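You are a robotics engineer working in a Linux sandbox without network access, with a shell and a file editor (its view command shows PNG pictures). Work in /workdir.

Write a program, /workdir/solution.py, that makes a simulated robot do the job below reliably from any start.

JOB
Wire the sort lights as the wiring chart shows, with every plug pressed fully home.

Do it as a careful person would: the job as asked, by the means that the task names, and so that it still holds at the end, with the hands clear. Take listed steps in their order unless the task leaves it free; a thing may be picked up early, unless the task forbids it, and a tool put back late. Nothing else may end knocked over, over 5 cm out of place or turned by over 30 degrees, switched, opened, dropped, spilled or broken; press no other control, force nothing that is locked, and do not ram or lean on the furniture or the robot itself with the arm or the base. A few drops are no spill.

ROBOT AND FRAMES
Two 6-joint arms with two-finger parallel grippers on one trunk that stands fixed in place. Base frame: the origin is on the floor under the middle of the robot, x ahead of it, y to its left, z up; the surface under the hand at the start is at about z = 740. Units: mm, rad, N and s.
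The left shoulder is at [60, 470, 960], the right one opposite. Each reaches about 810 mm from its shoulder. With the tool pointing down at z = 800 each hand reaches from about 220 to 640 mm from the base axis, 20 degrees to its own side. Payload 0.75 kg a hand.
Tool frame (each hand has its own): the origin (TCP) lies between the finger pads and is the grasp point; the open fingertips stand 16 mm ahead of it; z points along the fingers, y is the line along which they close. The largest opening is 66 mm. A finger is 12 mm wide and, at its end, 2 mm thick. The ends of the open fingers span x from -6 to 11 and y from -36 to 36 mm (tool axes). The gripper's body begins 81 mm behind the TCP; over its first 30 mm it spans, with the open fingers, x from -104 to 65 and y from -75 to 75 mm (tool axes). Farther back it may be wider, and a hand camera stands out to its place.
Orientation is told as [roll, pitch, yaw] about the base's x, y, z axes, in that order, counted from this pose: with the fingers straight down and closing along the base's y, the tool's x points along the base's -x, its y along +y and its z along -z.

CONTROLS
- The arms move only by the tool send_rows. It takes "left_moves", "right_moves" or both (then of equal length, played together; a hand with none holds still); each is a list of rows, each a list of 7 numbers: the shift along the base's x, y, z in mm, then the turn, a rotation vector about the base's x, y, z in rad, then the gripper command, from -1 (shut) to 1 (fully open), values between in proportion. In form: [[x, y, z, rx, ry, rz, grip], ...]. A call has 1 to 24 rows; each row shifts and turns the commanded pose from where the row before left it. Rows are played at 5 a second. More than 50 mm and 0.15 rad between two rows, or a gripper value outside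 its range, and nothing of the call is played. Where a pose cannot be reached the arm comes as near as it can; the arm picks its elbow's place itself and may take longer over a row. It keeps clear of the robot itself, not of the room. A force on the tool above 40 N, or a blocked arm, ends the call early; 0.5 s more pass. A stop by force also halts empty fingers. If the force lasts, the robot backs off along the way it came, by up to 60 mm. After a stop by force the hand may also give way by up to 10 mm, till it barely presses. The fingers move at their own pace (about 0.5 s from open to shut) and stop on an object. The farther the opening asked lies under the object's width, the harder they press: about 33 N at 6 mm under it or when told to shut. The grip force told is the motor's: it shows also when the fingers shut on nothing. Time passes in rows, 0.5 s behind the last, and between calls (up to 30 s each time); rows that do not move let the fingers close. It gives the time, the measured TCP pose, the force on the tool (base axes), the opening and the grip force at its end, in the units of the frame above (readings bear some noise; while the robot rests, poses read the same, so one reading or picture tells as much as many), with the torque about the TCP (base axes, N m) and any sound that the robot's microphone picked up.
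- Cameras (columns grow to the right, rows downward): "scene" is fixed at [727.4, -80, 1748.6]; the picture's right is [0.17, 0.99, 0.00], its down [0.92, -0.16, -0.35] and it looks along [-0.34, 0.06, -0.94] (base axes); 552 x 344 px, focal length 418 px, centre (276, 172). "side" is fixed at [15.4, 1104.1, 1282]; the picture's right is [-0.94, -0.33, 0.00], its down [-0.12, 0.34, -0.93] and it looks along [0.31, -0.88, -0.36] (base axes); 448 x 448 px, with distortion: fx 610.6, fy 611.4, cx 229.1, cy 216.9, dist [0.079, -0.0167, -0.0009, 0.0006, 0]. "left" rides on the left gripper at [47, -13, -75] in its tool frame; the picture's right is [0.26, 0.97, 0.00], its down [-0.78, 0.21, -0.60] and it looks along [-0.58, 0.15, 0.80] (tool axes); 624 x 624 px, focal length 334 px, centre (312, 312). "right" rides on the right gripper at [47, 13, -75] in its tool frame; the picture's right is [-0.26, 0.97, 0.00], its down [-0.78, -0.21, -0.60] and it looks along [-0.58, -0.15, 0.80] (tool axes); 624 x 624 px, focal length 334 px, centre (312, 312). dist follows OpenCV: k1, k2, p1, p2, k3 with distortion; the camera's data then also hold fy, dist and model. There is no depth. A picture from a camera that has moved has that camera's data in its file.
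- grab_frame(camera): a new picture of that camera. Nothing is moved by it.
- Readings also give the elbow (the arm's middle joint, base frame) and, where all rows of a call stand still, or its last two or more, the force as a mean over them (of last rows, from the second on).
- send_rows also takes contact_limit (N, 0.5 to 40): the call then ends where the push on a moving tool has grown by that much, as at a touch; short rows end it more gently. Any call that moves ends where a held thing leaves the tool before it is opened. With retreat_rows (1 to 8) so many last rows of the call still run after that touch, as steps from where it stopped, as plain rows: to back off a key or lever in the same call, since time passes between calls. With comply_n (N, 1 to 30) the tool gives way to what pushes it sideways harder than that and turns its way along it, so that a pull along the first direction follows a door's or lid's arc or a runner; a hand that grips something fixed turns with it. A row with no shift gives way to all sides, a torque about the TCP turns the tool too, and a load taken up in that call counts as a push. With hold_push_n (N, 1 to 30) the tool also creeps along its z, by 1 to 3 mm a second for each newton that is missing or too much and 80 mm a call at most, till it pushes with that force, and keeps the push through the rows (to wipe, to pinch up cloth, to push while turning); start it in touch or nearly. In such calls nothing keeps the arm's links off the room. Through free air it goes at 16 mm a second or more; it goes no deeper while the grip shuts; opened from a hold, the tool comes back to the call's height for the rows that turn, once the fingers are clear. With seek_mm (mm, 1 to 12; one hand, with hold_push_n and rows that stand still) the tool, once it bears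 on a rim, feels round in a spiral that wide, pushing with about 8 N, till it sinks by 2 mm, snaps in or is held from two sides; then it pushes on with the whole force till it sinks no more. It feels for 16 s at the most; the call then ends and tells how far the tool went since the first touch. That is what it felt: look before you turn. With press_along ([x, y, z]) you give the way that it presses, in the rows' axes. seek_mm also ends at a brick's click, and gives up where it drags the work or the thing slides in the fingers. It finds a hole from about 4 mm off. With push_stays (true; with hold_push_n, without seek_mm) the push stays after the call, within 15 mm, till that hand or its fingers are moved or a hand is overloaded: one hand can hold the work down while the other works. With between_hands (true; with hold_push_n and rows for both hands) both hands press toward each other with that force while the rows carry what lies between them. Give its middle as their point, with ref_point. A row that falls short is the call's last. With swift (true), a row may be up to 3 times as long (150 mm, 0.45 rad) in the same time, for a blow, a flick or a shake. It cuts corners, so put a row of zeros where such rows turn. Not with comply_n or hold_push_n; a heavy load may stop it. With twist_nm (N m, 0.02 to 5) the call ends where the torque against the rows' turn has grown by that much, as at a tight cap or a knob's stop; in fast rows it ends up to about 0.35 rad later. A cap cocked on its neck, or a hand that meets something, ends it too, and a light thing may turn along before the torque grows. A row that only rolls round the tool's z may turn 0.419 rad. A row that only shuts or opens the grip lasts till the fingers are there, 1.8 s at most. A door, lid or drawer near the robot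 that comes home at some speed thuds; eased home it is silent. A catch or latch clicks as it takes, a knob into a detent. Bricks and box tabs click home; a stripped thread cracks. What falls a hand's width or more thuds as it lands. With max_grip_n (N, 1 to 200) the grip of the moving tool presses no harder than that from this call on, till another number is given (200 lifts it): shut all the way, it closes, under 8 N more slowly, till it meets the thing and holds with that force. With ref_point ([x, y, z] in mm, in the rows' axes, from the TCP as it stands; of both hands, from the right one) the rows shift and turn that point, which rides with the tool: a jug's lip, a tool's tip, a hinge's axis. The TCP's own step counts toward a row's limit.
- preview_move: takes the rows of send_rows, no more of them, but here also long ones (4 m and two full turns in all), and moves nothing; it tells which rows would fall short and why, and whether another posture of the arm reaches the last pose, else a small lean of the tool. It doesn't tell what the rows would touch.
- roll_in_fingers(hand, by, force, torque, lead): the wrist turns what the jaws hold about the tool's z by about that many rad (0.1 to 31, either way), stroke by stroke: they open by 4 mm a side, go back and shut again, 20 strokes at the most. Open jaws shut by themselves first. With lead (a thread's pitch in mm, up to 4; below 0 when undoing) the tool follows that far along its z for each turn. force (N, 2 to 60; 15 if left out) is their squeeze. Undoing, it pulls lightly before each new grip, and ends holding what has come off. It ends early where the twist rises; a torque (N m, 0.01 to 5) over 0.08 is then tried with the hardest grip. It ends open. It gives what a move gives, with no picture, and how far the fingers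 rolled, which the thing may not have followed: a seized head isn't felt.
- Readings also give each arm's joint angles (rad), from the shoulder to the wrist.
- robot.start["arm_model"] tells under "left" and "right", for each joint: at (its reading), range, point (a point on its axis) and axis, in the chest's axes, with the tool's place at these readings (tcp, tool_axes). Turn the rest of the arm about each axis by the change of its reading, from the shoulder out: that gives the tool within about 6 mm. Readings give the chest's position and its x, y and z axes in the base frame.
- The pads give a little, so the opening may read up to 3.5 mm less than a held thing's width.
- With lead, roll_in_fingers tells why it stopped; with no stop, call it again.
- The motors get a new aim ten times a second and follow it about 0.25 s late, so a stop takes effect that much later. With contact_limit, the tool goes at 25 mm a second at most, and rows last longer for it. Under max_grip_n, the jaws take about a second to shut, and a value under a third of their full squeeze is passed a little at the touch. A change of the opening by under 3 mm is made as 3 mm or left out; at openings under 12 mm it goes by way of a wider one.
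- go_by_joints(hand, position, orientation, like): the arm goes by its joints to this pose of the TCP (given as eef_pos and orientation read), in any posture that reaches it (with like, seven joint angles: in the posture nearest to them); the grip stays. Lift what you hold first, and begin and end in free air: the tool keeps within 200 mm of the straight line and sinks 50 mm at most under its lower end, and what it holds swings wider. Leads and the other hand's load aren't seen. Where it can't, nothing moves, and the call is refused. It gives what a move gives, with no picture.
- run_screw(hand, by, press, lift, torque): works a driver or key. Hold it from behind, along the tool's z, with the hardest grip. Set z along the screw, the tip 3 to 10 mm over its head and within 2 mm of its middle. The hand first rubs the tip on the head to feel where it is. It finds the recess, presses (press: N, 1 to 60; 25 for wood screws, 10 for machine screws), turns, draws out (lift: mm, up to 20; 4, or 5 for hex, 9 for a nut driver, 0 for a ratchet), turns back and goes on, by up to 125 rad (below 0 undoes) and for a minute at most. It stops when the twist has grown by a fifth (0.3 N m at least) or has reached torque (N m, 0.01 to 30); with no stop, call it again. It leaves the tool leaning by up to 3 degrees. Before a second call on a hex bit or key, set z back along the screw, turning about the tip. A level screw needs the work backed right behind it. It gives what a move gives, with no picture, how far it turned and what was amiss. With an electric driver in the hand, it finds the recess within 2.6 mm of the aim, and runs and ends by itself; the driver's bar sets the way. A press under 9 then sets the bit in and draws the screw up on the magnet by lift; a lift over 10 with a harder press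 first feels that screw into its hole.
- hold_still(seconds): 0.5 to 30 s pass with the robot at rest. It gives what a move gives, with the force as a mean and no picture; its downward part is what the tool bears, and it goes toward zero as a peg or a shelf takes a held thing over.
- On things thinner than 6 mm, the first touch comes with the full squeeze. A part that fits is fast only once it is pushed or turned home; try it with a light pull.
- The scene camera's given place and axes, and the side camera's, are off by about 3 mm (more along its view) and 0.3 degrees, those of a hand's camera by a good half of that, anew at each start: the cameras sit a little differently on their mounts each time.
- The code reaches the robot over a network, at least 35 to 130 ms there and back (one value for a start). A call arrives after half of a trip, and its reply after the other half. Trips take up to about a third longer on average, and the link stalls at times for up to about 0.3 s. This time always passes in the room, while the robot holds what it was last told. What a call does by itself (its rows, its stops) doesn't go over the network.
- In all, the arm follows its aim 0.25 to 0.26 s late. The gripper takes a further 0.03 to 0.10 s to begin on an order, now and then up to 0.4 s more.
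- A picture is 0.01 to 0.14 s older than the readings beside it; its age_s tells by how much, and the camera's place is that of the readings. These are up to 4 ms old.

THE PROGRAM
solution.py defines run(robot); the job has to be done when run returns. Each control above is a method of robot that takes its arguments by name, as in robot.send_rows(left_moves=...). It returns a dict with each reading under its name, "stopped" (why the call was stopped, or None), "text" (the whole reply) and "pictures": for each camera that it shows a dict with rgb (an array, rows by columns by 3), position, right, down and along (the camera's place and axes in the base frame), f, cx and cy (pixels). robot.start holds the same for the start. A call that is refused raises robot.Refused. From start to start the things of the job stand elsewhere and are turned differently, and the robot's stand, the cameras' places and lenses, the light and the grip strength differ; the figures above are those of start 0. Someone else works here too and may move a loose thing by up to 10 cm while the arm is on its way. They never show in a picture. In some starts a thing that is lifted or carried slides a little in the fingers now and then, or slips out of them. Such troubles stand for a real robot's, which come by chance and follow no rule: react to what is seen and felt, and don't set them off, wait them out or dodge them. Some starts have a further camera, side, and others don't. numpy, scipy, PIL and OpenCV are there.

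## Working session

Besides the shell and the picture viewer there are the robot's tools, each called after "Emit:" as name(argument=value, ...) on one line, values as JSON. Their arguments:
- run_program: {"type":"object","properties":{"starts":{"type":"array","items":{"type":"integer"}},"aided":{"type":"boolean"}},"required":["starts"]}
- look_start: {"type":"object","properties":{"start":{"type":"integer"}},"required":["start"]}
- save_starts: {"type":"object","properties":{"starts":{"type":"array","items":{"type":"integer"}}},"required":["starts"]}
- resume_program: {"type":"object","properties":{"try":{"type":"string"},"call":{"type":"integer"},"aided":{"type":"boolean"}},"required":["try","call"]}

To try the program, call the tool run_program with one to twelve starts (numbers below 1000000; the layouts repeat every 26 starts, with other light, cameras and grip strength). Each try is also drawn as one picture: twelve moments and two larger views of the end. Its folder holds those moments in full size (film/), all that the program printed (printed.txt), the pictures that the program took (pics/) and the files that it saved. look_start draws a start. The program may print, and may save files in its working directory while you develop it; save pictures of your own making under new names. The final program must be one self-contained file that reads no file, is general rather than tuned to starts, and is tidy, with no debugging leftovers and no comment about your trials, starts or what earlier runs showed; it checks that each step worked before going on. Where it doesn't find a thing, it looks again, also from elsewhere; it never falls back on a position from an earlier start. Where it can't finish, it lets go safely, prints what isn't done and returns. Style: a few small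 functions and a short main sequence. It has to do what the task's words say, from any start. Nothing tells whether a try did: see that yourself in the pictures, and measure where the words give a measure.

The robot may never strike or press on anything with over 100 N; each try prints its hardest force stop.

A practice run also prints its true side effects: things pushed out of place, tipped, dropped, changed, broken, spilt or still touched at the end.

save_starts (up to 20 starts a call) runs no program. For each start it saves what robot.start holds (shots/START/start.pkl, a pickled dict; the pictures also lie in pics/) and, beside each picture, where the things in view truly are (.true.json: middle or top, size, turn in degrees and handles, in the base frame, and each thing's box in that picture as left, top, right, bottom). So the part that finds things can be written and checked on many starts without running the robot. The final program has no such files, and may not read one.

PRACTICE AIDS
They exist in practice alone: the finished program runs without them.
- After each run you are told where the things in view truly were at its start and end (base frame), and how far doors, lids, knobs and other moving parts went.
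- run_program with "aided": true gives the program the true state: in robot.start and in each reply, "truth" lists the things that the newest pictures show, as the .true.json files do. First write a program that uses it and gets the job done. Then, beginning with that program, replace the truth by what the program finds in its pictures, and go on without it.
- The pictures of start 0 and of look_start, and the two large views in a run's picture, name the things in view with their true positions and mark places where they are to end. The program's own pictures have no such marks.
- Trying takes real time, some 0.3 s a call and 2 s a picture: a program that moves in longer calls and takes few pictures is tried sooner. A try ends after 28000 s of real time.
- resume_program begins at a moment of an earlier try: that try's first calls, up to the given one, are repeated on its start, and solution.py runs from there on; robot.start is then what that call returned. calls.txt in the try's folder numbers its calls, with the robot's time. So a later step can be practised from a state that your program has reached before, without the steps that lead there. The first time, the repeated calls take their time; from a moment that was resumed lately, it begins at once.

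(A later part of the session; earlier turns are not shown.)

```bash
cd /workdir && sed -n 330,801p dev/w_job.py
```

```text
        raise Trouble('the fingers do not hold the plug')
    held = held_pose(taken.kind, lean, width > thickness and arm.opening < (width + thickness) / 2 - 1.3)
    held.place = taken.place * [1, 0, 1]
    return held


def resting_places(cell, kind, names, anchor, y, far):
    """Cost and pose of the places near y where a plug could lie flat for a hand that reaches one of the sockets."""
    def takes(arm, pose):
        return any(roomy(q) and strain(q) < 2.5 for q in arm.postures(*pose)) and cell.clearance(*pose) > 8

    grips = [(arm, lean) for arm in cell.arms for lean in (48, 56, 64, 72)
             if any(entries(cell, arm, held_pose(kind, lean), names))]
    if anchor:
        spots = itertools.product((205, 175, 145), cell.before_row(y + np.arange(-180, 181, 30)), (180, 145, 215))
    else:
        spots = itertools.product((150, 120, 90), cell.before_row(y + np.arange(-480, 481, 20)), (0, -25, 25))
    for before, across, heading in spots:
        plug = cell.lying(kind, before, across, heading)
        if not anchor or np.linalg.norm(plug.place - cell.socket(anchor)) < 250:
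            doubt = np.mean([not any(takes(arm, grasp_pose(plug, lean, skew)) for arm, lean in grips)
                             for skew in (-40, -18, 0, 18, 40)])
            crowd = ramp(free_room(cell, [plug.place, plug.at(-40 * X)]), 55, 15)
            astray = abs(across - y) / 70 + abs(before - (205 if far else 145)) / 30 + 2 * abs(plug.axes[1, 0])
            failed = sum(same_place(old.plug, plug, 30) for old in cell.tried[-6:])
            yield 12 * doubt + 5 * crowd + astray + failed + np.random.rand(), plug


def resting_poses(cell, held, plug):
    """Tool poses that set a held plug down there, and their costs; one held edgewise is tipped either way by turns."""
    slants = [(35, 25), (35, 155), (25, 33), (25, 147)] if edgewise(held) else [(0, 0), (15, 0), (30, 0)]
    for pitch, roll in slants:
        tipped = Plug(held.kind, plug.place, plug.axes @ rot(np.radians(pitch) * Y) @ rot(np.radians(roll) * X))
        p, R = tool_for(held, plug.place + (BENCH + 4 - tipped.lowest()) * Z, tipped.axes)
        if cell.clearance(p, R) > 2:
            yield p, R, 5 * ((roll > 90) == cell.turnovers % 2) if edgewise(held) else pitch / 20


def stretching(cell, anchor, plug, p, R):
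    """The poses that draw a seated lead nearly straight before its plug is laid, so that the cord's bend lies flat."""
    out = (plug.place - cell.socket(anchor)) * (X + Y)
    reaches = 295, 270, 245, np.linalg.norm(out)
    return [[(p + 50 * Z + unit(out) * reach - out, R, (295 - reach) / 20) for reach in reaches]]


def plan_rest(cell, arm, held, names, anchor, origin):
    """Pose of the plug, postures and last tool pose of the best way to lay it down; else of the way back to origin."""
    awry = anchor and (edgewise(held) or crooked(arm, held))
    y, options = np.mean([cell.socket(name)[1] for name in (*names, anchor) if name]), []
    if not anchor:
        y = np.clip(y, origin[0][1] - 80, origin[0][1] + 80)
    for cost, plug in sorted(resting_places(cell, held.kind, names, anchor, y, awry), key=COST):
        if options and cost > min(map(COST, options)):
            break
        for p, R, more in resting_poses(cell, held, plug):
            poses = lifting(arm, held, arm.pose(), False) + (stretching(cell, anchor, plug, p, R) if awry else [])
            way, keys = route(arm, poses + [[(p + 45 * Z, R, 0)], [(p, R, 0)]], arm.q)
            if keys:
                options.append((cost + more + 0.5 * way, plug, keys[1:-1], (p, R)))
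    if options:
        return min(options, key=COST)[1:]
    _, keys = route(arm, [[(*drawn_back(origin, 0, 30), 0)]], arm.q)
    return held.carried(*origin), keys[1:], drawn_back(origin, 0, 3)


def lay_down(cell, arm, held, names, anchor, origin):
    """Put the plug flat on the bench where a hand can take it to its socket; if hindered, at least off the units."""
    plug, keys, pose = plan_rest(cell, arm, held, names, anchor, origin)
    LOG('LAY DOWN', plug.middle(), describe(plug), describe(held.carried(*pose)))  # DEV
    cell.loose, cell.expected, cell.turnovers = cell.loose + [plug], plug, cell.turnovers + edgewise(held)
    try:
        for q in keys:
            arm.travel(cell.way(arm, q, 15))
        arm.line(*pose, 10)
    except Trouble:
        p, R = arm.pose()
        arm.creep(np.minimum(p, cell.bench(110, p[1]) + 50 * Z), R)
    arm.set_opening(BODY[held.kind][1] + 14)
    arm.back_off(40, 30)


# ---------------------------------------------------------------------------------------------------------------------
# Seating a plug

FINGER_CORNER = np.array([10.0, 0.0, 16.0])  # in tool axes; it presses on a plug's back
HOME_GAP = 0.45  # the most that may be seen between a plug's body and its unit
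PROBES = (  # where the tip is set down, ahead of and aside from the socket as seen, after each new picture
    ((0, 0), (-2, 0), (2, 0)), ((-1, 1.6), (1, -1.6), (-4, 0), (4, 0)), ((-1, -1.6), (1, 1.6), (0, 0), (-6, 0), (6, 0)))


def held_in_view(arm, view, held):
    """Measure the plug in the fingers, where it may have slid or turned."""
    def fit(spread, aheads, pitches):
        starts = [np.array([ahead, 0, 0, 0, pitch, 0])[order] for ahead in aheads for pitch in pitches]
        return fit_near(view, held.carried(p, R), np.array(spread)[order], starts)

    (p, R), order = arm.pose(), [0, 2, 1, 3, 5, 4] if edgewise(held) else [0, 1, 2, 3, 4, 5]
    found = fit([3, 1.5, 3, 0.02, 0.08, 0.02], [0], [-0.08, 0, 0.08])
    if found.score < 0.38:
        slid = fit([8, 1.5, 5, 0.03, 0.4, 0.03], [-7, 0, 7], [-0.35, 0, 0.35])
        found = slid if slid.score > found.score + 0.09 else found
    expected = held.carried(p, R)  # DEV
    KEEP('held', view, plug=found, before=expected)  # DEV
    LOG('held', found.score, (found.place - expected.place) @ expected.axes, np.degrees(turn_of(expected.axes.T @ found.axes)))  # DEV
    return found.carried(-R.T @ p, R.T)


def socket_in_view(cell, view, name, turn=0):
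    """Place of the socket and axes for its plug, as this picture shows them."""
    place, axes = seated_pose(cell, name, turn)
    if view.change is None:
        return place, axes
    seen_from, back = view.place + view.change[:3], rot(-view.change[3:])
    LOG('socket', name, view.place + back @ (place - seen_from) - place, np.degrees(view.change[3:]))  # DEV
    return view.place + back @ (place - seen_from), back @ axes


def depth_in(arm, held, socket):
    """How far the held plug's tip has sunk under the socket's mouth."""
    return socket[2] - held.carried(*arm.pose()).tip()[2]


def probe(arm, held, socket, goal, R):
    """Set the tip down at the goal and press; tells whether the plug has gone in."""
    tip, length = held.tip(), SHELL[held.kind][0]
    arm.line(goal + 10 * Z - R @ tip, R, 6)
    arm.line(goal + 4 * Z - R @ tip, R, 3)
    arm.settle(tip, goal + 2 * Z, R, 0.7)
    arm.nudge(tip, goal - 2 * Z, R)
    for force, least in ((6, -3), (11, 0.14 * length), (14, 0.25 * length), (17, 0.35 * length), (19, 0)):
        arm.push(tip, force)
        p, A = arm.pose()  # DEV
        depth = depth_in(arm, held, socket)
        LOG('  probe', goal - socket, force, p + A @ tip - socket, np.degrees(turn_of(A @ R.T)), arm.reply[arm.side + '_force'], arm.snapped)  # DEV
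        if arm.snapped or depth > 0.7 * length:
            break
        if depth < least:
            arm.push(tip, 0)
            return False
    return True


def insert(cell, arm, held, name, turn):
    """From above the socket: line the plug up and feel it into the hole."""
    CHECK(cell, 'hover', arm=arm, held=held, name=name, turn=turn)  # DEV
    arm.snapped = False
    for offsets in PROBES:
        view = cell.picture(arm)
        held = held_in_view(arm, view, held)
        socket, axes = socket_in_view(cell, view, name, turn)
        home, R = tool_for(held, socket, axes)
        if held.score < 0.2 or cell.clearance(home, R) < 0:
            raise Trouble('the plug sits badly in the fingers')
        ahead = unit(R[:, 2] * (X + Y))
        try:
            for forth, aside in offsets:
                if probe(arm, held, socket, socket + forth * ahead + aside * np.cross(Z, ahead), R):
                    return
            arm.line(home + (HOVER + SHELL[held.kind][0]) * Z, R, 8)
        except Trouble:
            if not holds(arm) or depth_in(arm, held, socket) < 2:
                raise
            return  # the plug sticks in the hole
    raise Trouble(f'the plug does not find the socket {name}')


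def let_go(arm, kind):
    """Ease off, open the fingers a little and draw them back."""
    if arm.aim is not None:
        arm.push(0 * Z, 0)
    arm.set_opening(BODY[kind][1] + 13)
    arm.back_off(50, 14)


def standing(cell, view, name):
    """The plug that stands in a socket and how high it is above home; None if there is none."""
    kind, (socket, axes) = KINDS[name], socket_in_view(cell, view, name)
    plug = fit_near(view, Plug(kind, socket + 2 * Z, axes), np.array([6, 0.8, 0.6, 0.05, 0.05, 0.03]),
                    [(sink, 0, 0, 0, 0, 0) for sink in (2, -2, -6)])
    filled = sample(lead_mask(view, kind), view.project(plug.middle() + CORNERS * [4, 3, 9])).mean()
    KEEP('stand', view, plug=plug)  # DEV
    LOG('standing', name, plug.score, filled, plug.place - socket, np.degrees(turn_of(axes.T @ plug.axes)))  # DEV
    plug.place[2] = max(plug.place[2], socket[2])
    return (plug, plug.place[2] - socket[2]) if filled > 0.5 else (None, np.inf)


def press_back(arm, plug):
    """Push on a standing plug's back with a fingertip on either side of its cord, and rock it till it snaps."""
    back, R = plug.at(-BODY[plug.kind][0] * X), arm.pose()[1]
    arm.line(back + 7 * Z - R @ (FINGER_CORNER + 25 * Z), R, 12)
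    arm.line(back + 7 * Z - R @ FINGER_CORNER, R, 8)
    arm.settle(FINGER_CORNER, back + 3 * Z, R, 0.9)
    arm.set_opening(8)
    arm.nudge(FINGER_CORNER, back - Z, R)
    for force in (7, 13, 18, 22, 24, 26, 28, 30, 31):
        height = arm.pose()[0][2]
        arm.push(FINGER_CORNER, force)
        LOG('  back', force, arm.pose()[0] + arm.pose()[1] @ FINGER_CORNER - back, arm.reply[arm.side + '_force'], arm.opening, arm.snapped)  # DEV
        if (arm.snapped and force > 22 or arm.force > 32) and height - arm.pose()[0][2] < 0.4:
            break
    for size, way in itertools.product((6, 10), (Y, -Y, X, -X)):
        snapped = arm.snapped
        arm.push(FINGER_CORNER, force - 2 * (arm.force > 32), size * way * (not snapped))
        LOG('  rock', size * way, arm.pose()[0] + arm.pose()[1] @ FINGER_CORNER - back, arm.reply[arm.side + '_force'], arm.opening, arm.snapped)  # DEV
        if snapped:
            return


def still_standing(cell, view, name):
    """The plug in a socket and its gap; a socket that looks empty from farther away too is noted as such."""
    cell.home.discard(name)
    plug, gap = standing(cell, view, name)
    if plug:
        return plug, gap
    if standing(cell, cell.picture(come_before(cell, name, 100)[0]), name)[0]:
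        raise Trouble(f'the plug in {name} is hidden from near by')
    cell.seated.remove(name)
    raise Trouble(f'the plug has not stayed in {name}')


def press_home(cell, arm, name):
    """With the open hand just before a socket: press its plug till it has been heard to snap and is seen to be home."""
    plug, _ = still_standing(cell, cell.picture(arm), name)
    for presses in range(1, 5):
        CHECK(cell, 'back', arm=arm, plug=plug, name=name)  # DEV
        try:
            press_back(arm, plug)
        except Trouble as trouble:
            print(f'pressing in {name}: {trouble}')
            LOG('TROUBLE in press', trouble)  # DEV
        let_go(arm, plug.kind)
        plug, gap = still_standing(cell, cell.picture(arm), name)
        if arm.snapped and gap < HOME_GAP + 0.7 * presses:
            cell.home.add(name)
            return


def draw_free(cell, arm):
    """Raise a lead gently till it hangs clear of all others; tells whether it has come free."""
    p, R = arm.pose()
    for pitch, yaw in itertools.product((0, -0.5, -1, 0.5), (0, 0.6, -0.6)):
        top = cell.bench(200, p[1]) + 470 * Z, rot(yaw * arm.sign * Z) @ rot(pitch * Y) @ R
        path = arm.straight(arm.q, *top)
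        if path and all(map(roomy, path)):
            LOG('DRAW', pitch, yaw)  # DEV
            return arm.creep(*top)
    LOG('DRAW impossible', p, arm.q)  # DEV
    return False


def seat(cell, arm, held, names, anchor):
    """Bring the held plug to one of these sockets and press it home, or at least lay it where that can be done.

    anchor is the socket in which the lead's other plug sits, if any.
    """
    origin = arm.pose()
    try:
        plan = None if crooked(arm, held) else plan_carry(cell, arm, held, origin, names, arm.q)
        if plan is None:
            raise Trouble('this hand cannot bring the plug to its socket as it holds it')
        keys, name, turn, landing = plan
        LOG('CARRY', name, turn, landing, 'Q' if edgewise(held) else '')  # DEV
        if not anchor:
            cell.expected = cell.lying(held.kind, 185, landing[1], 180)
        for q in keys[1:]:
            aloft = not anchor and q is keys[3] and draw_free(cell, arm)
            aloft and KEEP('dbg', View(arm.robot.grab_frame(camera='scene')['pictures']['scene']))  # DEV
            arm.travel(cell.way(arm, q, 15, 120 if aloft else 30 if anchor and q is keys[-1] else 0))
        insert(cell, arm, held, name, turn)
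    except Trouble:
        LOG('TROUBLE holding', __import__('sys').exc_info()[1], arm.opening)  # DEV
        if holds(arm):
            lay_down(cell, arm, held, names, anchor, origin)
        elif not anchor:
            cell.loose = [plug for plug in cell.loose if plug.kind != held.kind]
        raise
    cell.seated.append(name)
    let_go(arm, held.kind)
    press_home(cell, arm, name)
    LOG('SEATED', name, arm.reply['time_s'], *['PROUD'] * (name not in cell.home))  # DEV


def come_before(cell, name, distance):
    """Bring an open hand so far before a seated plug; gives the arm and the turn with which it would hold the plug."""
    held, opening = held_pose(KINDS[name], 56), BODY[KINDS[name]][1] + 13
    options = [(cost, turn, arm) for arm in cell.arms for cost, _, turn in entries(cell, arm, held, [name])]
    _, turn, arm = min(options, key=COST, default=(0, 0, cell.arms[int(cell.socket(name)[1] < 0)]))
    postures = arm.postures(*drawn_back(tool_for(held, *seated_pose(cell, name, turn)), distance, 14))
    if not postures:
        raise Trouble(f'no hand reaches {name}')
    cell.go(arm, min(postures, key=lambda q: strain(q) + 0.2 * np.abs(q - arm.q).sum()))
    if abs(arm.opening - opening) > 5:
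        arm.set_opening(opening)
    return arm, turn


def pull_out(arm, held, p, R):
    """Take a seated plug in this pose, and pull till it is out."""
    arm.line(p - 16 * R[:, 2], R, 8)
    arm.settle(0 * Z, p - 12 * R[:, 2], R, 1.0, 4)
    arm.line(p, R, 4)
    arm.set_opening(0)
    for force, way in zip(range(6, 39, 2), itertools.cycle((Y, X, -Y, -X))):
        with contextlib.suppress(Trouble):  # the call may be stopped as the plug gives
            arm.push(held.tip(), -force, 3 * way * (force > 20))
        LOG('  pull', force, arm.pose()[0] - p, arm.reply[arm.side + '_force'], arm.opening)  # DEV
        if arm.pose()[0][2] > p[2] + SHELL[held.kind][0]:
            return
    raise Trouble('the plug does not come out')


# ---------------------------------------------------------------------------------------------------------------------
# The job

CHART = [  # the wiring chart: the kind of each lead, and its two sockets
    ('link', 'B OUT', 'C IN'), ('link', 'C OUT', 'D IN'), ('link', 'D OUT', 'BUZZER IN'), ('link', 'A OUT', 'B IN'),
    ('link', 'CONTROLLER OUT', 'A IN'), ('scanner', 'SCANNER DATA', 'CONTROLLER DATA'),
    ('power', 'POWER DC', 'CONTROLLER DC')]
KINDS = {name: kind for kind, *names in CHART for name in names}


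def progress(cell, names):
    """Those of a lead's sockets that are still empty, and the one that is not."""
    waiting = [name for name in names if name not in cell.seated]
    return waiting, next((name for name in names if name in cell.seated), None)


def plug_in(cell, kind, names, anchor):
    """Find a plug for one of these sockets, take it and seat it."""
    grasp = plan_grasp(cell, find_free_end(cell, kind, anchor) if anchor else find_lead(cell, kind, names), names)
    plug = grasp.plug
    LOG('PLAN', names, grasp.arm.side, grasp.lean, plug.middle(), describe(plug), plug.score, crowding(plug), grasp.posture, grasp.cost)  # DEV
    cell.untouched = apart_from(cell.loose, [plug] if anchor else [plug, partner_of(cell, plug) or plug])
    held = pick(cell, grasp, names)
    cell.loose = list(cell.untouched)
    seat(cell, grasp.arm, held, names, anchor)


def plug_anew(cell, name):
    """Pull a seated plug out and seat it again; that also lays its lead's other plug afresh, if this is loose."""
    LOG('ANEW', name)  # DEV
    arm, turn = come_before(cell, name, 50)
    view, held = cell.picture(arm), held_pose(KINDS[name], 56)
    still_standing(cell, view, name)
    pull_out(arm, held, *tool_for(held, *socket_in_view(cell, view, name, turn)))
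    cell.seated.remove(name)
    cell.untouched = list(cell.loose)
    seat(cell, arm, held, *progress(cell, next(names for _, *names in CHART if name in names)))


def press_again(cell, name):
    """Go back to a seated plug and press it home; if it will not go, plug it in anew."""
    LOG('AGAIN', name)  # DEV
    arm, _ = come_before(cell, name, 50)
    arm.snapped = name in cell.home and standing(cell, cell.picture(arm), name)[1] < 2.5
    press_home(cell, arm, name)
    if name not in cell.home:
        plug_anew(cell, name)


def work_free(cell, arm):
    """Lift a hand gently. While a cord holds it back: give the cord slack, turn the hand another way, and try again."""
    p, R = arm.pose()
    loops = [np.mean([cell.socket(name)[1] for name in names]) for _, *names in CHART if not progress(cell, names)[0]]
    toward = np.clip(min((y - p[1] for y in loops), key=abs, default=0), -100, 100)
    slack, heading = cell.bench(75, p[1] + toward) + 85 * Z, np.degrees(np.arctan2(-R[0, 1], R[1, 1]))
    for yaw, tilt in ((0, 0), (70, 0), (0, 30), (-70, 0), (0, -30), (90, 30), (0, 0), (-90, 30), (0, 0)):
        p, R = arm.pose()
        if arm.creep(p + (parking_place(arm.sign) - p) * [0.3, 0.3, 1], R):
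            arm.hindered = False
            return
        KEEP('dbg', cell.picture(arm))  # DEV
        arm.creep((arm.pose()[0] + slack) / 2, R)
        arm.creep(slack, tool_axes(heading + yaw, tilt))
    raise Caught(f'something holds the {arm.side} hand fast')


def recover(cell, task, trouble):
    """Say what went wrong, open the hand that was at work and lift it clear."""
    print(f'{task}: {trouble}')
    LOG('TROUBLE', trouble)  # DEV
    for arm in cell.busy:
        try:
            arm.set_opening(max(arm.opening, 32))
            if arm.pose()[0][2] < 900:
                arm.back_off(35, 40)
        except Trouble as further:
            print(f'lifting the {arm.side} hand: {further}')
        if arm.hindered:
            LOG('WORK FREE', arm.side)  # DEV
            work_free(cell, arm)


def survey_bench(cell):
    """Learn the errors of the arms, and where the leads lie."""
    for step in (cell.calibrate, cell.sweep):
        for _ in range(3):
            try:
                step()
                break
            except MISHAPS as trouble:
                recover(cell, 'looking over the bench', trouble)


def connect(cell, kind, names):
    """Put the two plugs of one lead into these sockets."""
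    failures = 0
    for _ in range(24):
        waiting, anchor = progress(cell, names)
        if not waiting:
            return
        CHECK(cell, 'step')  # DEV
        try:
            if anchor and failures >= 7:
                failures = 0
                plug_anew(cell, anchor)
            else:
                plug_in(cell, kind, waiting, anchor)
            failures = 0
        except MISHAPS as trouble:
            failures += 7 if isinstance(trouble, Lost) else 1
            recover(cell, ' - '.join(names), trouble)
            if isinstance(trouble, Lost) and not anchor:
                return


def check_row(cell):
    """Look along the seated plugs, and see to those that are not home."""
    view, faced = None, np.inf
    for name in sorted(cell.seated, key=SOCKETS.get):
        box = cell.socket(name) + 15 * Z + CORNERS * [7, 9, 15]
        try:
            if abs(SOCKETS[name] - faced) > 60 or sample(view.free, view.project(box)).min() < 1:
                view, faced = cell.picture(come_before(cell, name, 100)[0]), SOCKETS[name]
            if standing(cell, view, name)[1] > HOME_GAP or name not in cell.home:
                press_again(cell, name)
        except MISHAPS as trouble:
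            recover(cell, name, trouble)


def wire(cell):
    """Connect all leads, and go over them again while a plug is not home."""
    for _ in range(3):
        for kind, *names in CHART:
            connect(cell, kind, names)
        CHECK(cell, 'final')  # DEV
        check_row(cell)
        if len(cell.home) == len(SOCKETS):
            return


def finish(cell):
    """Take both hands clear, and say what is not done."""
    for arm in cell.arms:
        try:
            if arm.hindered:
                work_free(cell, arm)
            cell.park(arm)
        except (Trouble, Caught) as trouble:
            print(f'parking the {arm.side} arm: {trouble}')
    missing = ', '.join(name for name in SOCKETS if name not in cell.home)
    print(f'Not done: no plug is home in {missing}.' if missing else 'All leads are wired and their plugs are home.')


def run(robot):
    cell = Cell(robot)
    try:
        survey_bench(cell)
        wire(cell)
    except Caught as trouble:
        print(f'The job is left: {trouble}.')
    finish(cell)
```

```bash
cd /workdir && cat dev/w_cell.py; cat dev/s.sh; ls runs | tail -12
```

```text
from w_plug import *

# ---------------------------------------------------------------------------------------------------------------------
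# Moving and looking about the bench

HAND_SLICES = (  # z, and the x and y of points on the hand, in tool axes
    (-10, (-10, 10), (-22, 22)), (-35, (-16, 16), (-32, 32)), (-60, (-22, 22), (-42, 0, 42)),
    (-81, (-32, 32), (-75, -38, 0, 38, 75)), (-111, (-32, 32), (-75, 0, 75)), (-170, (-40, 40), (-40, 40)),
    (-72, (65,), (-25, 25)), (-100, (65,), (-25, 25)),
    (-81, (-104, -80, -55), (-22, 0, 22)), (-120, (-104, -70), (-22, 22)))
HAND_POINTS = np.array([(x, y, z) for z, xs, ys in HAND_SLICES for x in xs for y in ys], float)
FIXTURES = [  # boxes from the controller's middle socket: bench, units, their lamps, chart
    ((-900, -900, -200), (900, 900, BENCH - TOP)), ((FRONT, -560, -50), (BACK, 266, 0)),
    ((BAND, -560, -50), (BACK, 266, 26)), ((115, -600, -50), (400, 400, 300))]
TRUNK = np.array([(-300, -610, 0), (187, 610, 845)])


def roomy(q):
    """Whether a posture leaves every joint some way to go."""
    return q[1] < 1.13 and 0.6 < q[2] < 2.85 and max(abs(q[3]), abs(q[5])) < 2.9


def strain(q):
    """How poor a posture is: nearly stretched, nearly folded, or with the wrist nearly straight or wound up."""
    stretched, wound = max(ramp(q[1], 1.0, 1.13), ramp(q[2], 0.9, 0.6)), ramp(max(abs(q[3]), abs(q[5])), 2.3, 2.9)
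    return 3 * stretched + 3 * ramp(q[2], 2.55, 2.85) + 3 * ramp(abs(q[4]), 0.45, 0.15) + 2 * wound


def detour(arm, a, b):
    """The cost of going between two postures, with the turning that the tool does beyond need."""
    def angle(A, B):
        return np.arccos(np.clip((np.sum(A * B) - 1) / 2, -1, 1))

    turns = [arm.forward(a + t * (b - a))[1] for t in (0, 0.25, 0.5, 0.75, 1)]
    return 0.2 * np.abs(b - a)[3:].sum() + 1.5 * (sum(map(angle, turns, turns[1:])) - angle(turns[0], turns[-1]))


def route(arm, poses, start=None):
    """Cost and postures of the cheapest way through a list of poses, each with its choices of (place, axes, cost)."""
    def onward(way, q, cost):
        total, path = way
        return total + cost + (detour(arm, path[-1], q) if path else 0), path + [q]

    ways = [(0.0, [] if start is None else [start])]
    for choices in poses:
        options = [(q, cost + 0.5 * strain(q)) for p, R, cost in choices for q in arm.postures(p, R) if roomy(q)]
        ways = [min((onward(way, *option) for way in ways), key=COST) for option in options]
        if not ways:
            return np.inf, []
    return min(ways, key=COST)


def patch(middle, deep, wide):
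    """A grid of points round a place."""
    shares = np.linspace(-1, 1, 7)
    return np.array([middle + a * deep * X + b * wide * Y for a in shares for b in shares])


class Cell:
    """The two arms, and what is known of the bench."""

    def __init__(self, robot):
        self.robot = robot
        self.arms = [Arm(robot, 'left'), Arm(robot, 'right')]
        self.survey = Survey(*locate_row(robot.start['pictures']))
        self.busy = list(self.arms)  # the arms that are not parked
        self.seated, self.home = [], set()  # the sockets that hold a plug, and those in which it is home
        self.loose, self.untouched = [], []  # the plugs on the bench, and those of leads that are not in work
        self.expected = None  # where the loose plug of the lead in work should lie
        self.tried, self.turnovers = [], 0  # the grasps so far, and how often a plug was tipped over
        self.eyes = {arm.side: View(robot.start['pictures'][arm.side], arm.side) for arm in self.arms}  # in tool axes
        for arm in self.arms:
            (p, R), eye = arm.pose(), self.eyes[arm.side]
            eye.place, eye.axes, eye.bench = (eye.place - p) @ R, R.T @ eye.axes, bench_colour(eye)

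    def socket(self, name):
        return self.survey.point(SOCKETS[name] * Y)

    def bench(self, before, y):
        """The place on the bench that lies so far before the line of sockets."""
        return np.array([self.survey.state[0] - before, y, BENCH])

    def lying(self, kind, before, y, heading):
        """A plug that would lie flat at such a place, with its tip this way (degrees)."""
        return Plug(kind, self.bench(before, y) + 7 * Z, rot(np.radians(heading) * Z))

    def before_row(self, ys):
        """Those of these places across the bench that lie before the row, and not beyond its ends."""
        return [y for y in ys if -545 < y - self.survey.state[1] < 215]

    def picture(self, arm):
        """A new view from this hand; it also refines what is known of the arms' errors."""
        view = View(self.robot.grab_frame(camera=arm.side)['pictures'][arm.side], arm.side, arm.opening)
        view.bench, view.change = self.eyes[arm.side].bench, self.survey.update(view, arm.sign, arm.q, self.seated)
        for each in self.arms:
            each.offsets, each.shift = np.split(self.survey.errors(each.sign)[:9], [6])
        return view

    def clearance(self, p, R, arches=False):
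        """How far the hand, its fingertips aside, stays from fixtures, trunk and seated plugs, or their cords too."""
        reach = np.array([45, 20, 130]) if arches else np.array([7, 9, 45])
        plugs = [(SOCKETS[name] * Y - reach, SOCKETS[name] * Y + reach) for name in self.seated]
        low, high = np.transpose([*FIXTURES, TRUNK - self.survey.state[:3], *plugs], (1, 0, 2))
        points = (p + HAND_POINTS @ R.T - self.survey.state[:3])[:, None]
        outside = np.maximum(low - points, points - high)
        return (np.linalg.norm(np.maximum(outside, 0), axis=2) + np.minimum(outside.max(2), 0)).min()

    def way(self, arm, q, margin, hump=0, arches=False):
        """A path to a posture, with as small a hump as keeps the hand clear."""
        def room(path):
            return min(self.clearance(*arm.forward(each)[:2], arches) for each in path)

        margin = min(margin, room([arm.q, q]) - 3)
        paths = [arm.swing(arm.q, q, hump + more) for more in (0, 40, 90, 160)]
        return next((path for path in paths if room(path) > margin), max(paths, key=room))

    def move(self, arm, q):
        """Bring an empty hand to a posture: straight by the joints where that is clear."""
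        room = [self.clearance(*arm.forward(arm.q + t * (q - arm.q))[:2], True) for t in np.linspace(0, 1, 16)]
        if min(room) < min(30, room[0] - 3, room[-1] - 3) or not arm.jump(q):
            arm.travel(self.way(arm, q, 30, arches=True))

    def park(self, arm):
        place = parking_place(arm.sign)
        options = [q for roll in (0, 180) for q in arm.postures(place, tool_axes(25 * arm.sign, 10, roll))]
        self.move(arm, min(options, key=lambda q: np.abs(q - arm.q).sum()))
        self.busy = [each for each in self.busy if each is not arm]

    def go(self, arm, q):
        """Bring an empty hand to a posture, once the other arm is out of the way."""
        for other in [each for each in self.busy if each is not arm]:
            self.park(other)
        self.busy = [arm]
        self.move(arm, q)

    def viewpoints(self, arm, points, distance, wish):
        """Cost, arm and posture of the ways in which the hand's camera can see these points."""
        mount, eye = self.eyes[arm.side], copy.copy(self.eyes[arm.side])
        for yaw, tilt, roll, low in itertools.product(range(-90, 91, 30), (-15, 5, 25, 45), (0, 180), (-0.12, -0.3)):
            R = tool_axes(yaw, tilt, roll)
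            sight = R @ unit(np.array([low, -0.06 * arm.sign, 1]))
            eye.place, eye.axes = points.mean(0) - distance * sight, R @ mount.axes
            p = eye.place - R @ mount.place
            postures = [q for q in arm.postures(p, R) if roomy(q)]
            if postures and self.clearance(p, R) > 25:
                cost = 14 * (1 - eye.shows(points).mean()) + 4 * np.linalg.norm(sight - unit(wish))
                cost += 5 * ramp(self.clearance(p, R, True), 40, 0) + 1.5 * (arm not in self.busy)
                yield from ((cost + 0.7 * strain(q) + np.abs(q - arm.q).sum() / 4, arm, q) for q in postures)

    def look(self, points, distance, wish, arms):
        """A picture of these points, taken about along the wished direction with the fingers open."""
        options = [option for arm in arms for option in self.viewpoints(arm, points, distance, wish)]
        if not options:
            raise Trouble('there is no place to look from')
        _, arm, q = min(options, key=COST)
        self.go(arm, q)
        if arm.opening < 60:
            arm.set_opening(66)
        return self.picture(arm)

    def look_for_plugs(self, points, distance, wish=-Z, arms=None):
        """The loose plugs on a patch of the bench; they replace what was remembered there."""
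        def in_sight(plug):
            return view.shows(plug.middle() + CORNERS * [14, 14, 0]).all() and abs(plug.middle()[1] - ys.mean()) < 220

        view, row = self.look(points, distance, wish, arms or self.arms), self.survey.state[0]
        xs, ys = np.arange(row - 330, row - 10, 1.5), points[:, 1].mean() + np.arange(-240, 240, 1.5)
        found = [plug for kind in BODY for plug in spot_plugs(view, kind, xs, ys)
                 if in_sight(plug) and 35 < row - plug.middle()[0] < 300]
        self.loose = apart_from([old for old in self.loose if not in_sight(old)], found) + found
        KEEP('look', view, plugs=found)  # DEV
        LOG('look', points.mean(0), view.shows(points).mean(), *[(p.kind[0], *p.middle()[:2].round().astype(int).tolist(), round(describe(p)[0]), round(p.score, 2)) for p in found])  # DEV
        return found

    def calibrate(self):
        """Let each hand see the row from postures that differ much, which brings out the errors of its joints."""
        def cost(option):
            return option[0] - 2.5 * min((np.linalg.norm(option[2] - old) for old in used), default=0)

        for arm in self.arms:
            y = np.clip(-270 * arm.sign, self.socket('D IN')[1], self.socket('SCANNER DATA')[1])
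            points, wish, used = patch(self.bench(-10, y) + (TOP - BENCH) * Z, 40, 100), 0.5 * X - Z, []
            options = [option for distance in (190, 260) for option in self.viewpoints(arm, points, distance, wish)]
            for _ in range(4):
                used.append(min(options, key=cost)[2])
                self.go(arm, used[-1])
                self.picture(arm)

    def sweep(self):
        """Look over the whole bench before the row."""
        for y in np.linspace(220, -460, 5) + self.survey.state[1]:
            self.look_for_plugs(patch(self.bench(135, y), 85, 115), 310, arms=[self.arms[int(y < 0)]])

#!/bin/bash
# summary of a run
for r in /workdir/runs/$1*; do echo "== $r"; grep -a "${2:-PLAN\|SEATED\|TROUBLE\|LAY\|standing}" $r/log.txt | cut -c1-${3:-170}; grep -a -A20 Traceback $r/printed.txt | tail -n 4;  grep -a "Not done\|All leads" $r/printed.txt; done
038_start100
038_start101
039_start101
039_start102
039_start108
039_start142
040_start128
040_start130
040_start131
040_start132
040_start133
040_start134
```

```bash
cd /workdir && dev/s.sh 040_start134 "PLAN\|SEATED\|TROUBLE\|LAY\|ANEW\|DRAW\|WORK\|AGAIN" 150 | uniq -c | head -150
```

```text
      1 == /workdir/runs/040_start134
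      1 PLAN ['B OUT', 'C IN'] right 56 [435.3 -48.7 747.9] [9.3 -2.0 -3.8] 0.83 0.00 [1.03 0.80 1.54 -1.00 0.58 -1.48] 0.00
      1 DRAW 0 0
      1 SEATED B OUT 123.20
      1 PLAN ['C IN'] right 60 [381.7 -76.6 750.9] [-164.7 14.3 -6.5] 0.85 0.03 [0.84 1.00 0.97 0.12 1.41 0.54] 0.54
      1 TROUBLE in press stopped in row 2 (right hand): the force on the tool passed its limit at 40 N (the readings are from after the stop); the commanded p
      1 TROUBLE the plug has not stayed in C IN
      1 WORK FREE right
      1 PLAN ['C IN'] right 56 [392.4 -47.5 750.0] [124.9 9.4 90.6] 0.81 0.86 [0.75 0.88 1.28 0.49 1.00 1.43] 10.27
      1 TROUBLE the plug is not where it was seen
      1 PLAN ['C IN'] right 56 [415.9 -24.7 751.4] [116.4 14.1 88.7] 0.79 0.83 [0.78 0.94 1.12 0.37 1.02 1.70] 9.92
      1 TROUBLE the plug is not where it was seen
      1 PLAN ['C IN'] right 56 [415.8 -11.1 749.8] [75.5 5.0 92.9] 0.75 0.81 [0.84 0.80 1.47 0.51 0.47 2.24] 9.70
      1 TROUBLE the plug is not where it was seen
      1 TROUBLE the other end of the lead in B OUT is not found
      1 ANEW B OUT
      1 TROUBLE holding this hand cannot bring the plug to its socket as it holds it 17.40
      1 LAY DOWN [393.7 -108.5 747.0] [0.000 -0.000 0.000] [0.000 -0.000 0.000]
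      1 TROUBLE this hand cannot bring the plug to its socket as it holds it
      1 WORK FREE right
      1 PLAN ['B OUT', 'C IN'] right 60 [451.3 -133.9 747.6] [128.5 9.3 9.3] 0.87 0.00 [0.57 0.87 1.27 0.38 1.08 1.27] 0.44
      1 TROUBLE the plug is not where it was seen
      1 PLAN ['B OUT', 'C IN'] right 68 [424.2 -86.4 748.6] [160.1 5.5 -3.3] 0.78 0.00 [0.72 1.00 0.99 0.23 1.31 0.99] 1.46
      1 TROUBLE the plug is not where it was seen
      1 PLAN ['B OUT', 'C IN'] right 72 [368.9 -54.0 748.2] [-172.1 -0.4 -11.7] 0.77 0.00 [0.86 1.06 0.87 0.18 1.46 0.68] 4.01
      1 TROUBLE the plug is not where it was seen
      1 PLAN ['B OUT', 'C IN'] right 72 [301.7 -52.1 747.2] [-146.2 -8.2 -10.4] 0.75 0.00 [0.99 1.10 0.85 0.14 1.62 0.38] 4.76
      1 TROUBLE the plug is not where it was seen
      1 PLAN ['B OUT', 'C IN'] right 48 [402.8 -239.3 746.3] [16.3 4.5 -6.4] 0.83 0.24 [0.75 0.50 2.32 -2.40 0.40 -0.34] 4.35
      1 TROUBLE the plug is not where it was seen
      1 PLAN ['B OUT', 'C IN'] right 56 [395.0 -80.9 746.6] [44.9 -0.5 -2.7] 0.84 0.00 [0.90 0.63 1.92 -1.90 0.07 -1.16] 3.00
      1 DRAW 0 -0.60
      1 TROUBLE holding the arm has not arrived 15.80
      1 LAY DOWN [394.2 -28.5 747.0] [0.000 -0.000 0.000] [0.000 -0.000 0.000]
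      1 TROUBLE the arm has not arrived
      1 WORK FREE right
      1 PLAN ['B OUT', 'C IN'] right 64 [408.7 -12.9 747.8] [89.4 -2.2 4.4] 0.76 0.01 [0.81 0.83 1.41 0.58 0.62 1.94] 2.72
      1 TROUBLE the plug is not where it was seen
      1 PLAN ['B OUT', 'C IN'] right 56 [436.5 -66.1 746.1] [0.53 3.70 2.65] 0.67 0.04 [1.00 0.81 1.48 -0.77 0.68 -1.58] 0.48
      1 TROUBLE the plug is not where it was seen
      1 PLAN ['B OUT', 'C IN'] right 60 [428.2 11.9 747.7] [76.1 -3.8 -2.4] 0.76 0.00 [0.84 0.86 1.40 0.66 0.45 2.09] 0.19
      1 DRAW 0 0
      1 TROUBLE holding the arm has not arrived 15.80
      1 LAY DOWN [425.5 -162.6 747.0] [-25.0 -0.0 0.0] [-25.0 -0.0 0.0]
      1 TROUBLE the arm has not arrived
      1 WORK FREE right
      1 PLAN ['B OUT', 'C IN'] right 72 [391.1 -165.6 752.7] [-97.7 -17.4 98.9] 0.76 0.84 [0.91 1.04 1.02 -0.33 1.63 -0.45] 13.47
      1 TROUBLE holding this hand cannot bring the plug to its socket as it holds it 19.80
      1 LAY DOWN [394.3 -75.7 747.0] [0.000 -0.000 0.000] [0.000 0.000 0.000]
      1 TROUBLE this hand cannot bring the plug to its socket as it holds it
      1 PLAN ['B OUT', 'C IN'] right 60 [356.3 -67.1 750.3] [-173.3 11.7 -0.6] 0.83 0.16 [0.86 0.97 1.05 0.19 1.37 0.68] 2.09
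      1 DRAW -1 0
      1 SEATED C IN 774.70
      1 TROUBLE the other end of the lead in C IN is not found
      1 ANEW C IN
      1 DRAW 0 0
      1 SEATED C IN 915.40
      1 PLAN ['B OUT'] right 56 [397.1 -102.9 748.1] [135.7 1.0 89.8] 0.78 0.89 [0.61 0.89 1.33 0.60 1.14 1.06] 10.90
      1 TROUBLE the plug is not where it was seen
      1 PLAN ['B OUT'] right 56 [384.5 -93.8 748.7] [147.0 1.7 -13.2] 0.82 0.00 [0.65 0.93 1.22 0.53 1.26 0.98] 0.56
      1 TROUBLE the plug is not where it was seen
      1 PLAN ['B OUT'] right 72 [362.1 -77.6 746.7] [-158.5 -5.7 -11.1] 0.83 0.00 [0.85 1.10 0.84 0.15 1.58 0.45] 6.80
      1 TROUBLE the plug is not where it was seen
      1 PLAN ['B OUT'] right 56 [336.6 -67.6 749.4] [150.9 5.0 88.8] 0.76 0.76 [0.77 0.87 1.33 0.50 1.17 1.02] 9.16
      1 TROUBLE the plug is not where it was seen
      1 PLAN ['C OUT', 'D IN'] right 52 [383.0 -165.6 750.3] [-120.5 8.2 -6.9] 0.81 0.01 [0.83 1.00 1.05 -0.14 1.60 -0.17] 2.32
      1 DRAW -0.50 0.60
      1 SEATED C OUT 1066.50
      1 PLAN ['D IN'] right 68 [451.0 -188.2 748.3] [-176.0 1.9 12.5] 0.67 0.00 [0.57 0.98 1.06 0.13 1.42 0.46] 3.86
      1 TROUBLE the plug is not where it was seen
      1 WORK FREE right
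      1 PLAN ['D IN'] right 56 [490.2 -200.0 760.6] [-176.5 36.2 66.7] 0.84 0.40 [0.58 0.77 1.36 -0.05 0.97 0.54] 4.82
      1 TROUBLE holding this hand cannot bring the plug to its socket as it holds it 20.50
      1 LAY DOWN [367.3 -146.6 747.0] [180.0 -0.0 0.0] [180.0 0.0 0.0]
      1 TROUBLE this hand cannot bring the plug to its socket as it holds it
      1 PLAN ['D IN'] right 60 [363.5 -146.8 746.0] [-168.6 2.0 11.7] 0.86 0.00 [0.72 0.94 1.19 0.20 1.45 0.45] 0.16
      1 SEATED D IN 1154.90
      1 PLAN ['D OUT', 'BUZZER IN'] left 56 [485.2 167.1 747.4] [17.3 -1.4 0.6] 0.82 0.00 [0.83 0.77 1.62 -0.93 0.73 -1.30] 0.00
      1 TROUBLE holding this hand cannot bring the plug to its socket as it holds it 15.80
      1 LAY DOWN [394.2 -36.0 747.0] [0.000 -0.000 0.000] [0.000 0.000 0.000]
      1 TROUBLE this hand cannot bring the plug to its socket as it holds it
      1 PLAN ['D OUT', 'BUZZER IN'] right 60 [395.4 -35.8 748.1] [-33.8 5.2 0.3] 0.83 0.00 [1.10 0.99 1.05 -0.50 1.19 -1.24] 0.16
      1 DRAW 0 0.60
      1 SEATED D OUT 1253.70
      1 PLAN ['BUZZER IN'] right 60 [392.4 -290.9 747.0] [-135.3 -0.6 0.2] 0.77 0.00 [0.57 0.82 1.46 -0.14 1.39 -0.14] 0.16
      1 SEATED BUZZER IN 1307.20
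      1 PLAN ['A OUT', 'B IN'] right 76 [490.1 -109.4 750.1] [179.2 12.0 -4.5] 0.81 0.00 [0.70 1.04 0.87 -0.01 1.26 0.72] 5.58
      1 TROUBLE holding this hand cannot bring the plug to its socket as it holds it 15.80
      1 LAY DOWN [395.5 -23.7 747.0] [-25.0 -0.0 0.0] [-25.0 0.0 0.0]
      1 TROUBLE this hand cannot bring the plug to its socket as it holds it
      1 WORK FREE right
      1 PLAN ['A OUT', 'B IN'] left 60 [434.0 449.5 747.0] [-8.4 -1.4 -1.6] 0.82 0.00 [0.01 0.41 2.44 2.89 0.29 0.12] 3.74
      1 DRAW 0 0.60
      1 SEATED A OUT 1426.10
      1 PLAN ['B IN'] left 56 [431.0 206.7 751.1] [162.7 15.3 1.0] 0.83 0.00 [0.56 0.88 1.24 0.11 1.36 0.21] 0.00
      1 SEATED B IN 1485.90
      1 PLAN ['CONTROLLER OUT', 'A IN'] left 48 [454.3 -93.8 746.2] [-68.5 4.0 10.4] 0.69 0.28 [0.89 1.08 0.97 0.41 0.50 2.53] 6.94
      1 DRAW -0.50 0.60
      1 TROUBLE holding stopped (left hand): the arm was blocked; the commanded pose is now the measured one 12.80
      1 LAY DOWN [395.8 192.6 747.0] [25.0 -0.0 0.0] [25.0 25.0 147.0]
      1 TROUBLE stopped (left hand): the arm was blocked; the commanded pose is now the measured one
      1 WORK FREE left
      1 PLAN ['CONTROLLER OUT', 'A IN'] right 76 [385.5 -59.1 748.5] [-145.6 5.0 -6.4] 0.67 0.00 [0.90 1.00 0.96 0.02 1.33 0.29] 4.07
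      1 TROUBLE holding this hand cannot bring the plug to its socket as it holds it 15.80
      1 LAY DOWN [395.8 -29.2 747.0] [-25.0 -0.0 0.0] [-25.0 -0.0 0.0]
      1 TROUBLE this hand cannot bring the plug to its socket as it holds it
      1 PLAN ['CONTROLLER OUT', 'A IN'] left 60 [378.5 -29.3 749.0] [-132.3 1.3 -16.2] 0.70 0.09 [0.81 1.11 0.84 0.56 1.23 1.43] 3.73
      1 TROUBLE holding this hand cannot bring the plug to its socket as it holds it 18.50
      1 LAY DOWN [395.8 192.3 747.0] [25.0 -0.0 0.0] [25.0 0.0 0.0]
      1 TROUBLE this hand cannot bring the plug to its socket as it holds it
      1 WORK FREE left
      1 TROUBLE no link lead is found
      1 PLAN ['SCANNER DATA', 'CONTROLLER DATA'] left 56 [406.0 130.2 746.7] [31.9 -0.3 -0.4] 0.84 0.00 [1.02 0.80 1.55 -0.74 0.99 -1.08] 0.00
      1 DRAW 0 0.60
      1 SEATED CONTROLLER DATA 1829.20
      1 PLAN ['SCANNER DATA'] left 64 [394.1 207.5 748.1] [155.5 6.0 1.9] 0.87 0.00 [0.62 0.81 1.40 0.09 1.30 0.14] 0.64
      1 SEATED SCANNER DATA 1881.70
      1 PLAN ['POWER DC', 'CONTROLLER DC'] left 52 [456.8 286.6 747.4] [-11.5 0.3 -14.1] 0.68 0.00 [0.52 0.52 2.25 -2.47 0.35 -0.40] 1.70
      1 DRAW 0 0
      1 SEATED CONTROLLER DC 1952.00
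      1 PLAN ['POWER DC'] left 60 [401.7 338.2 747.7] [136.1 6.0 1.2] 0.73 0.00 [0.44 0.70 1.66 -0.12 1.21 -0.27] 0.21
      1 SEATED POWER DC 2002.10
      1 AGAIN D IN
      1 AGAIN C IN
      1 AGAIN SCANNER DATA
      1 PLAN ['B OUT'] left 56 [460.1 -22.3 747.3] [-88.8 -1.2 -0.3] 0.74 0.40 [0.73 1.00 1.12 0.72 0.72 1.83] 4.82
      1 TROUBLE holding this hand cannot bring the plug to its socket as it holds it 20.50
      1 LAY DOWN [365.4 2.9 747.0] [145.0 -0.0 0.0] [145.0 30.0 0.0]
      1 TROUBLE this hand cannot bring the plug to its socket as it holds it
      1 PLAN ['B OUT'] left 80 [369.1 2.9 745.2] [-174.5 2.2 -1.0] 0.66 0.00 [0.92 1.08 0.81 0.14 1.34 0.97] 7.69
      1 TROUBLE holding this hand cannot bring the plug to its socket as it holds it 15.80
      1 LAY DOWN [365.4 -57.1 747.0] [145.0 -0.0 0.0] [145.0 30.0 0.0]
      1 TROUBLE this hand cannot bring the plug to its socket as it holds it
      1 PLAN ['B OUT'] right 64 [365.0 -51.0 746.5] [178.9 2.0 0.3] 0.72 0.00 [0.83 1.10 0.83 0.28 1.51 0.79] 4.96
      1 TROUBLE holding the arm has not arrived 16.10
      1 LAY DOWN [397.9 -109.0 747.0] [180.0 -0.0 0.0] [180.0 15.0 0.0]
      1 TROUBLE the arm has not arrived
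      1 WORK FREE right
      1 PLAN ['B OUT'] right 72 [394.5 -107.0 744.4] [-169.0 1.0 1.3] 0.79 0.00 [0.77 0.97 1.06 0.13 1.36 0.53] 4.56
      1 TROUBLE holding the arm has not arrived 15.80
      1 LAY DOWN [397.9 -169.0 747.0] [180.0 -0.0 0.0] [180.0 -0.0 0.0]
      1 TROUBLE the arm has not arrived
      1 WORK FREE right
      1 PLAN ['B OUT'] right 72 [393.5 -159.3 746.7] [-150.9 -3.2 -5.7] 0.72 0.00 [0.73 0.93 1.16 0.05 1.41 0.21] 9.17
      1 TROUBLE holding the arm has not arrived 15.80
      1 LAY DOWN [398.0 -109.0 747.0] [180.0 -0.0 0.0] [180.0 0.0 0.0]
      1 TROUBLE the arm has not arrived
      1 WORK FREE right
      1 PLAN ['B OUT'] right 72 [398.7 -106.2 743.8] [-166.8 -0.4 1.6] 0.75 0.00 [0.77 1.02 0.99 0.13 1.42 0.50] 9.32
      1 TROUBLE holding the arm has not arrived 15.80
```

```bash
cd /workdir && grep -a "look\|PLAN\|SEATED\|TROUBLE" runs/040_start133/log.txt | cut -c1-260 | head -30
```

```text
KEEP 1 look
look [368.8 414.4 740.0] 0.96 ('l', 393, 449, 10, 1.33) ('l', 397, 396, 10, 1.31) ('p', 384, 323, 10, 1.31)
KEEP 2 look
look [368.7 244.4 740.0] 0.96 ('l', 393, 145, -40, 1.32) ('l', 423, 187, -40, 1.32) ('l', 400, 396, 10, 1.27) ('l', 394, 448, 10, 1.2) ('p', 385, 322, 10, 1.31) ('p', 393, 270, 10, 1.31)
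KEEP 3 look
look [368.6 74.4 740.0] 0.96 ('l', 393, 146, -40, 1.3) ('l', 425, 191, -30, 1.26) ('s', 401, 2, -30, 1.2) ('s', 428, 50, -20, 1.19) ('p', 392, 269, 10, 1.26)
KEEP 4 look
look [369.0 -95.6 740.0] 0.94 ('l', 376, -171, -10, 1.33) ('l', 369, -73, -20, 1.33) ('l', 348, -121, -20, 1.31) ('l', 370, -222, -10, 1.3) ('l', 361, -265, 20, 1.24) ('l', 375, -315, 20, 1.17) ('s', 402, 5, -20, 1.24)
KEEP 5 look
look [368.9 -265.6 740.0] 0.98 ('l', 360, -266, 20, 1.32) ('l', 367, -224, -10, 1.32) ('l', 373, -317, 20, 1.31) ('l', 373, -171, -10, 1.3)
KEEP 6 look
look [328.4 -97.1 749.0] 0.94 ('l', 349, -121, -20, 1.33) ('l', 376, -171, -10, 1.32) ('l', 370, -222, -10, 1.26)
KEEP 7 look
look [329.1 -97.1 749.0] 0.96 ('l', 375, -171, -10, 1.33) ('l', 348, -121, -20, 1.32) ('l', 370, -222, -10, 1.23) ('s', 402, 3, -20, 1.27)
KEEP 8 look
look [328.3 -97.1 749.0] 0.92 ('l', 375, -171, -10, 1.32) ('l', 348, -121, -20, 1.32) ('l', 370, -222, -10, 1.26)
KEEP 9 look
look [368.7 414.4 740.0] 0.98 ('l', 399, 396, 10, 1.32) ('l', 393, 449, 10, 1.32) ('p', 384, 323, 10, 1.32)
KEEP 10 look
look [368.8 244.4 740.0] 0.98 ('l', 393, 145, -40, 1.32) ('l', 423, 187, -40, 1.31) ('l', 400, 396, 10, 1.27) ('l', 394, 448, 10, 1.2) ('p', 385, 322, 10, 1.31) ('p', 393, 270, 10, 1.3)
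KEEP 11 look
look [368.7 74.4 740.0] 0.96 ('l', 393, 146, -40, 1.3) ('l', 423, 188, -40, 1.26) ('s', 400, 2, -30, 1.22) ('s', 424, 52, -20, 1.19) ('p', 391, 269, 10, 1.26)
KEEP 12 look
look [368.9 -95.6 740.0] 0.94 ('l', 367, -73, -20, 1.33) ('l', 375, -171, -10, 1.33) ('l', 348, -121, -20, 1.31) ('l', 369, -222, -10, 1.3) ('l', 360, -265, 20, 1.25) ('l', 375, -315, 20, 1.18) ('s', 400, 5, -20, 1.22)
KEEP 13 look
look [368.8 -265.6 740.0] 0.98 ('l', 373, -171, -10, 1.32) ('l', 358, -266, 20, 1.32) ('l', 367, -224, -10, 1.31) ('l', 373, -317, 20, 1.3)
KEEP 14 look
look [327.6 -97.1 749.0] 0.94 ('l', 376, -171, -10, 1.33) ('l', 348, -121, -20, 1.32) ('l', 370, -222, -10, 1.27)
KEEP 15 look
look [327.5 -97.1 749.0] 0.96 ('l', 349, -123, -20, 1.33) ('l', 376, -172, -10, 1.32) ('l', 369, -223, -10, 1.26)
```

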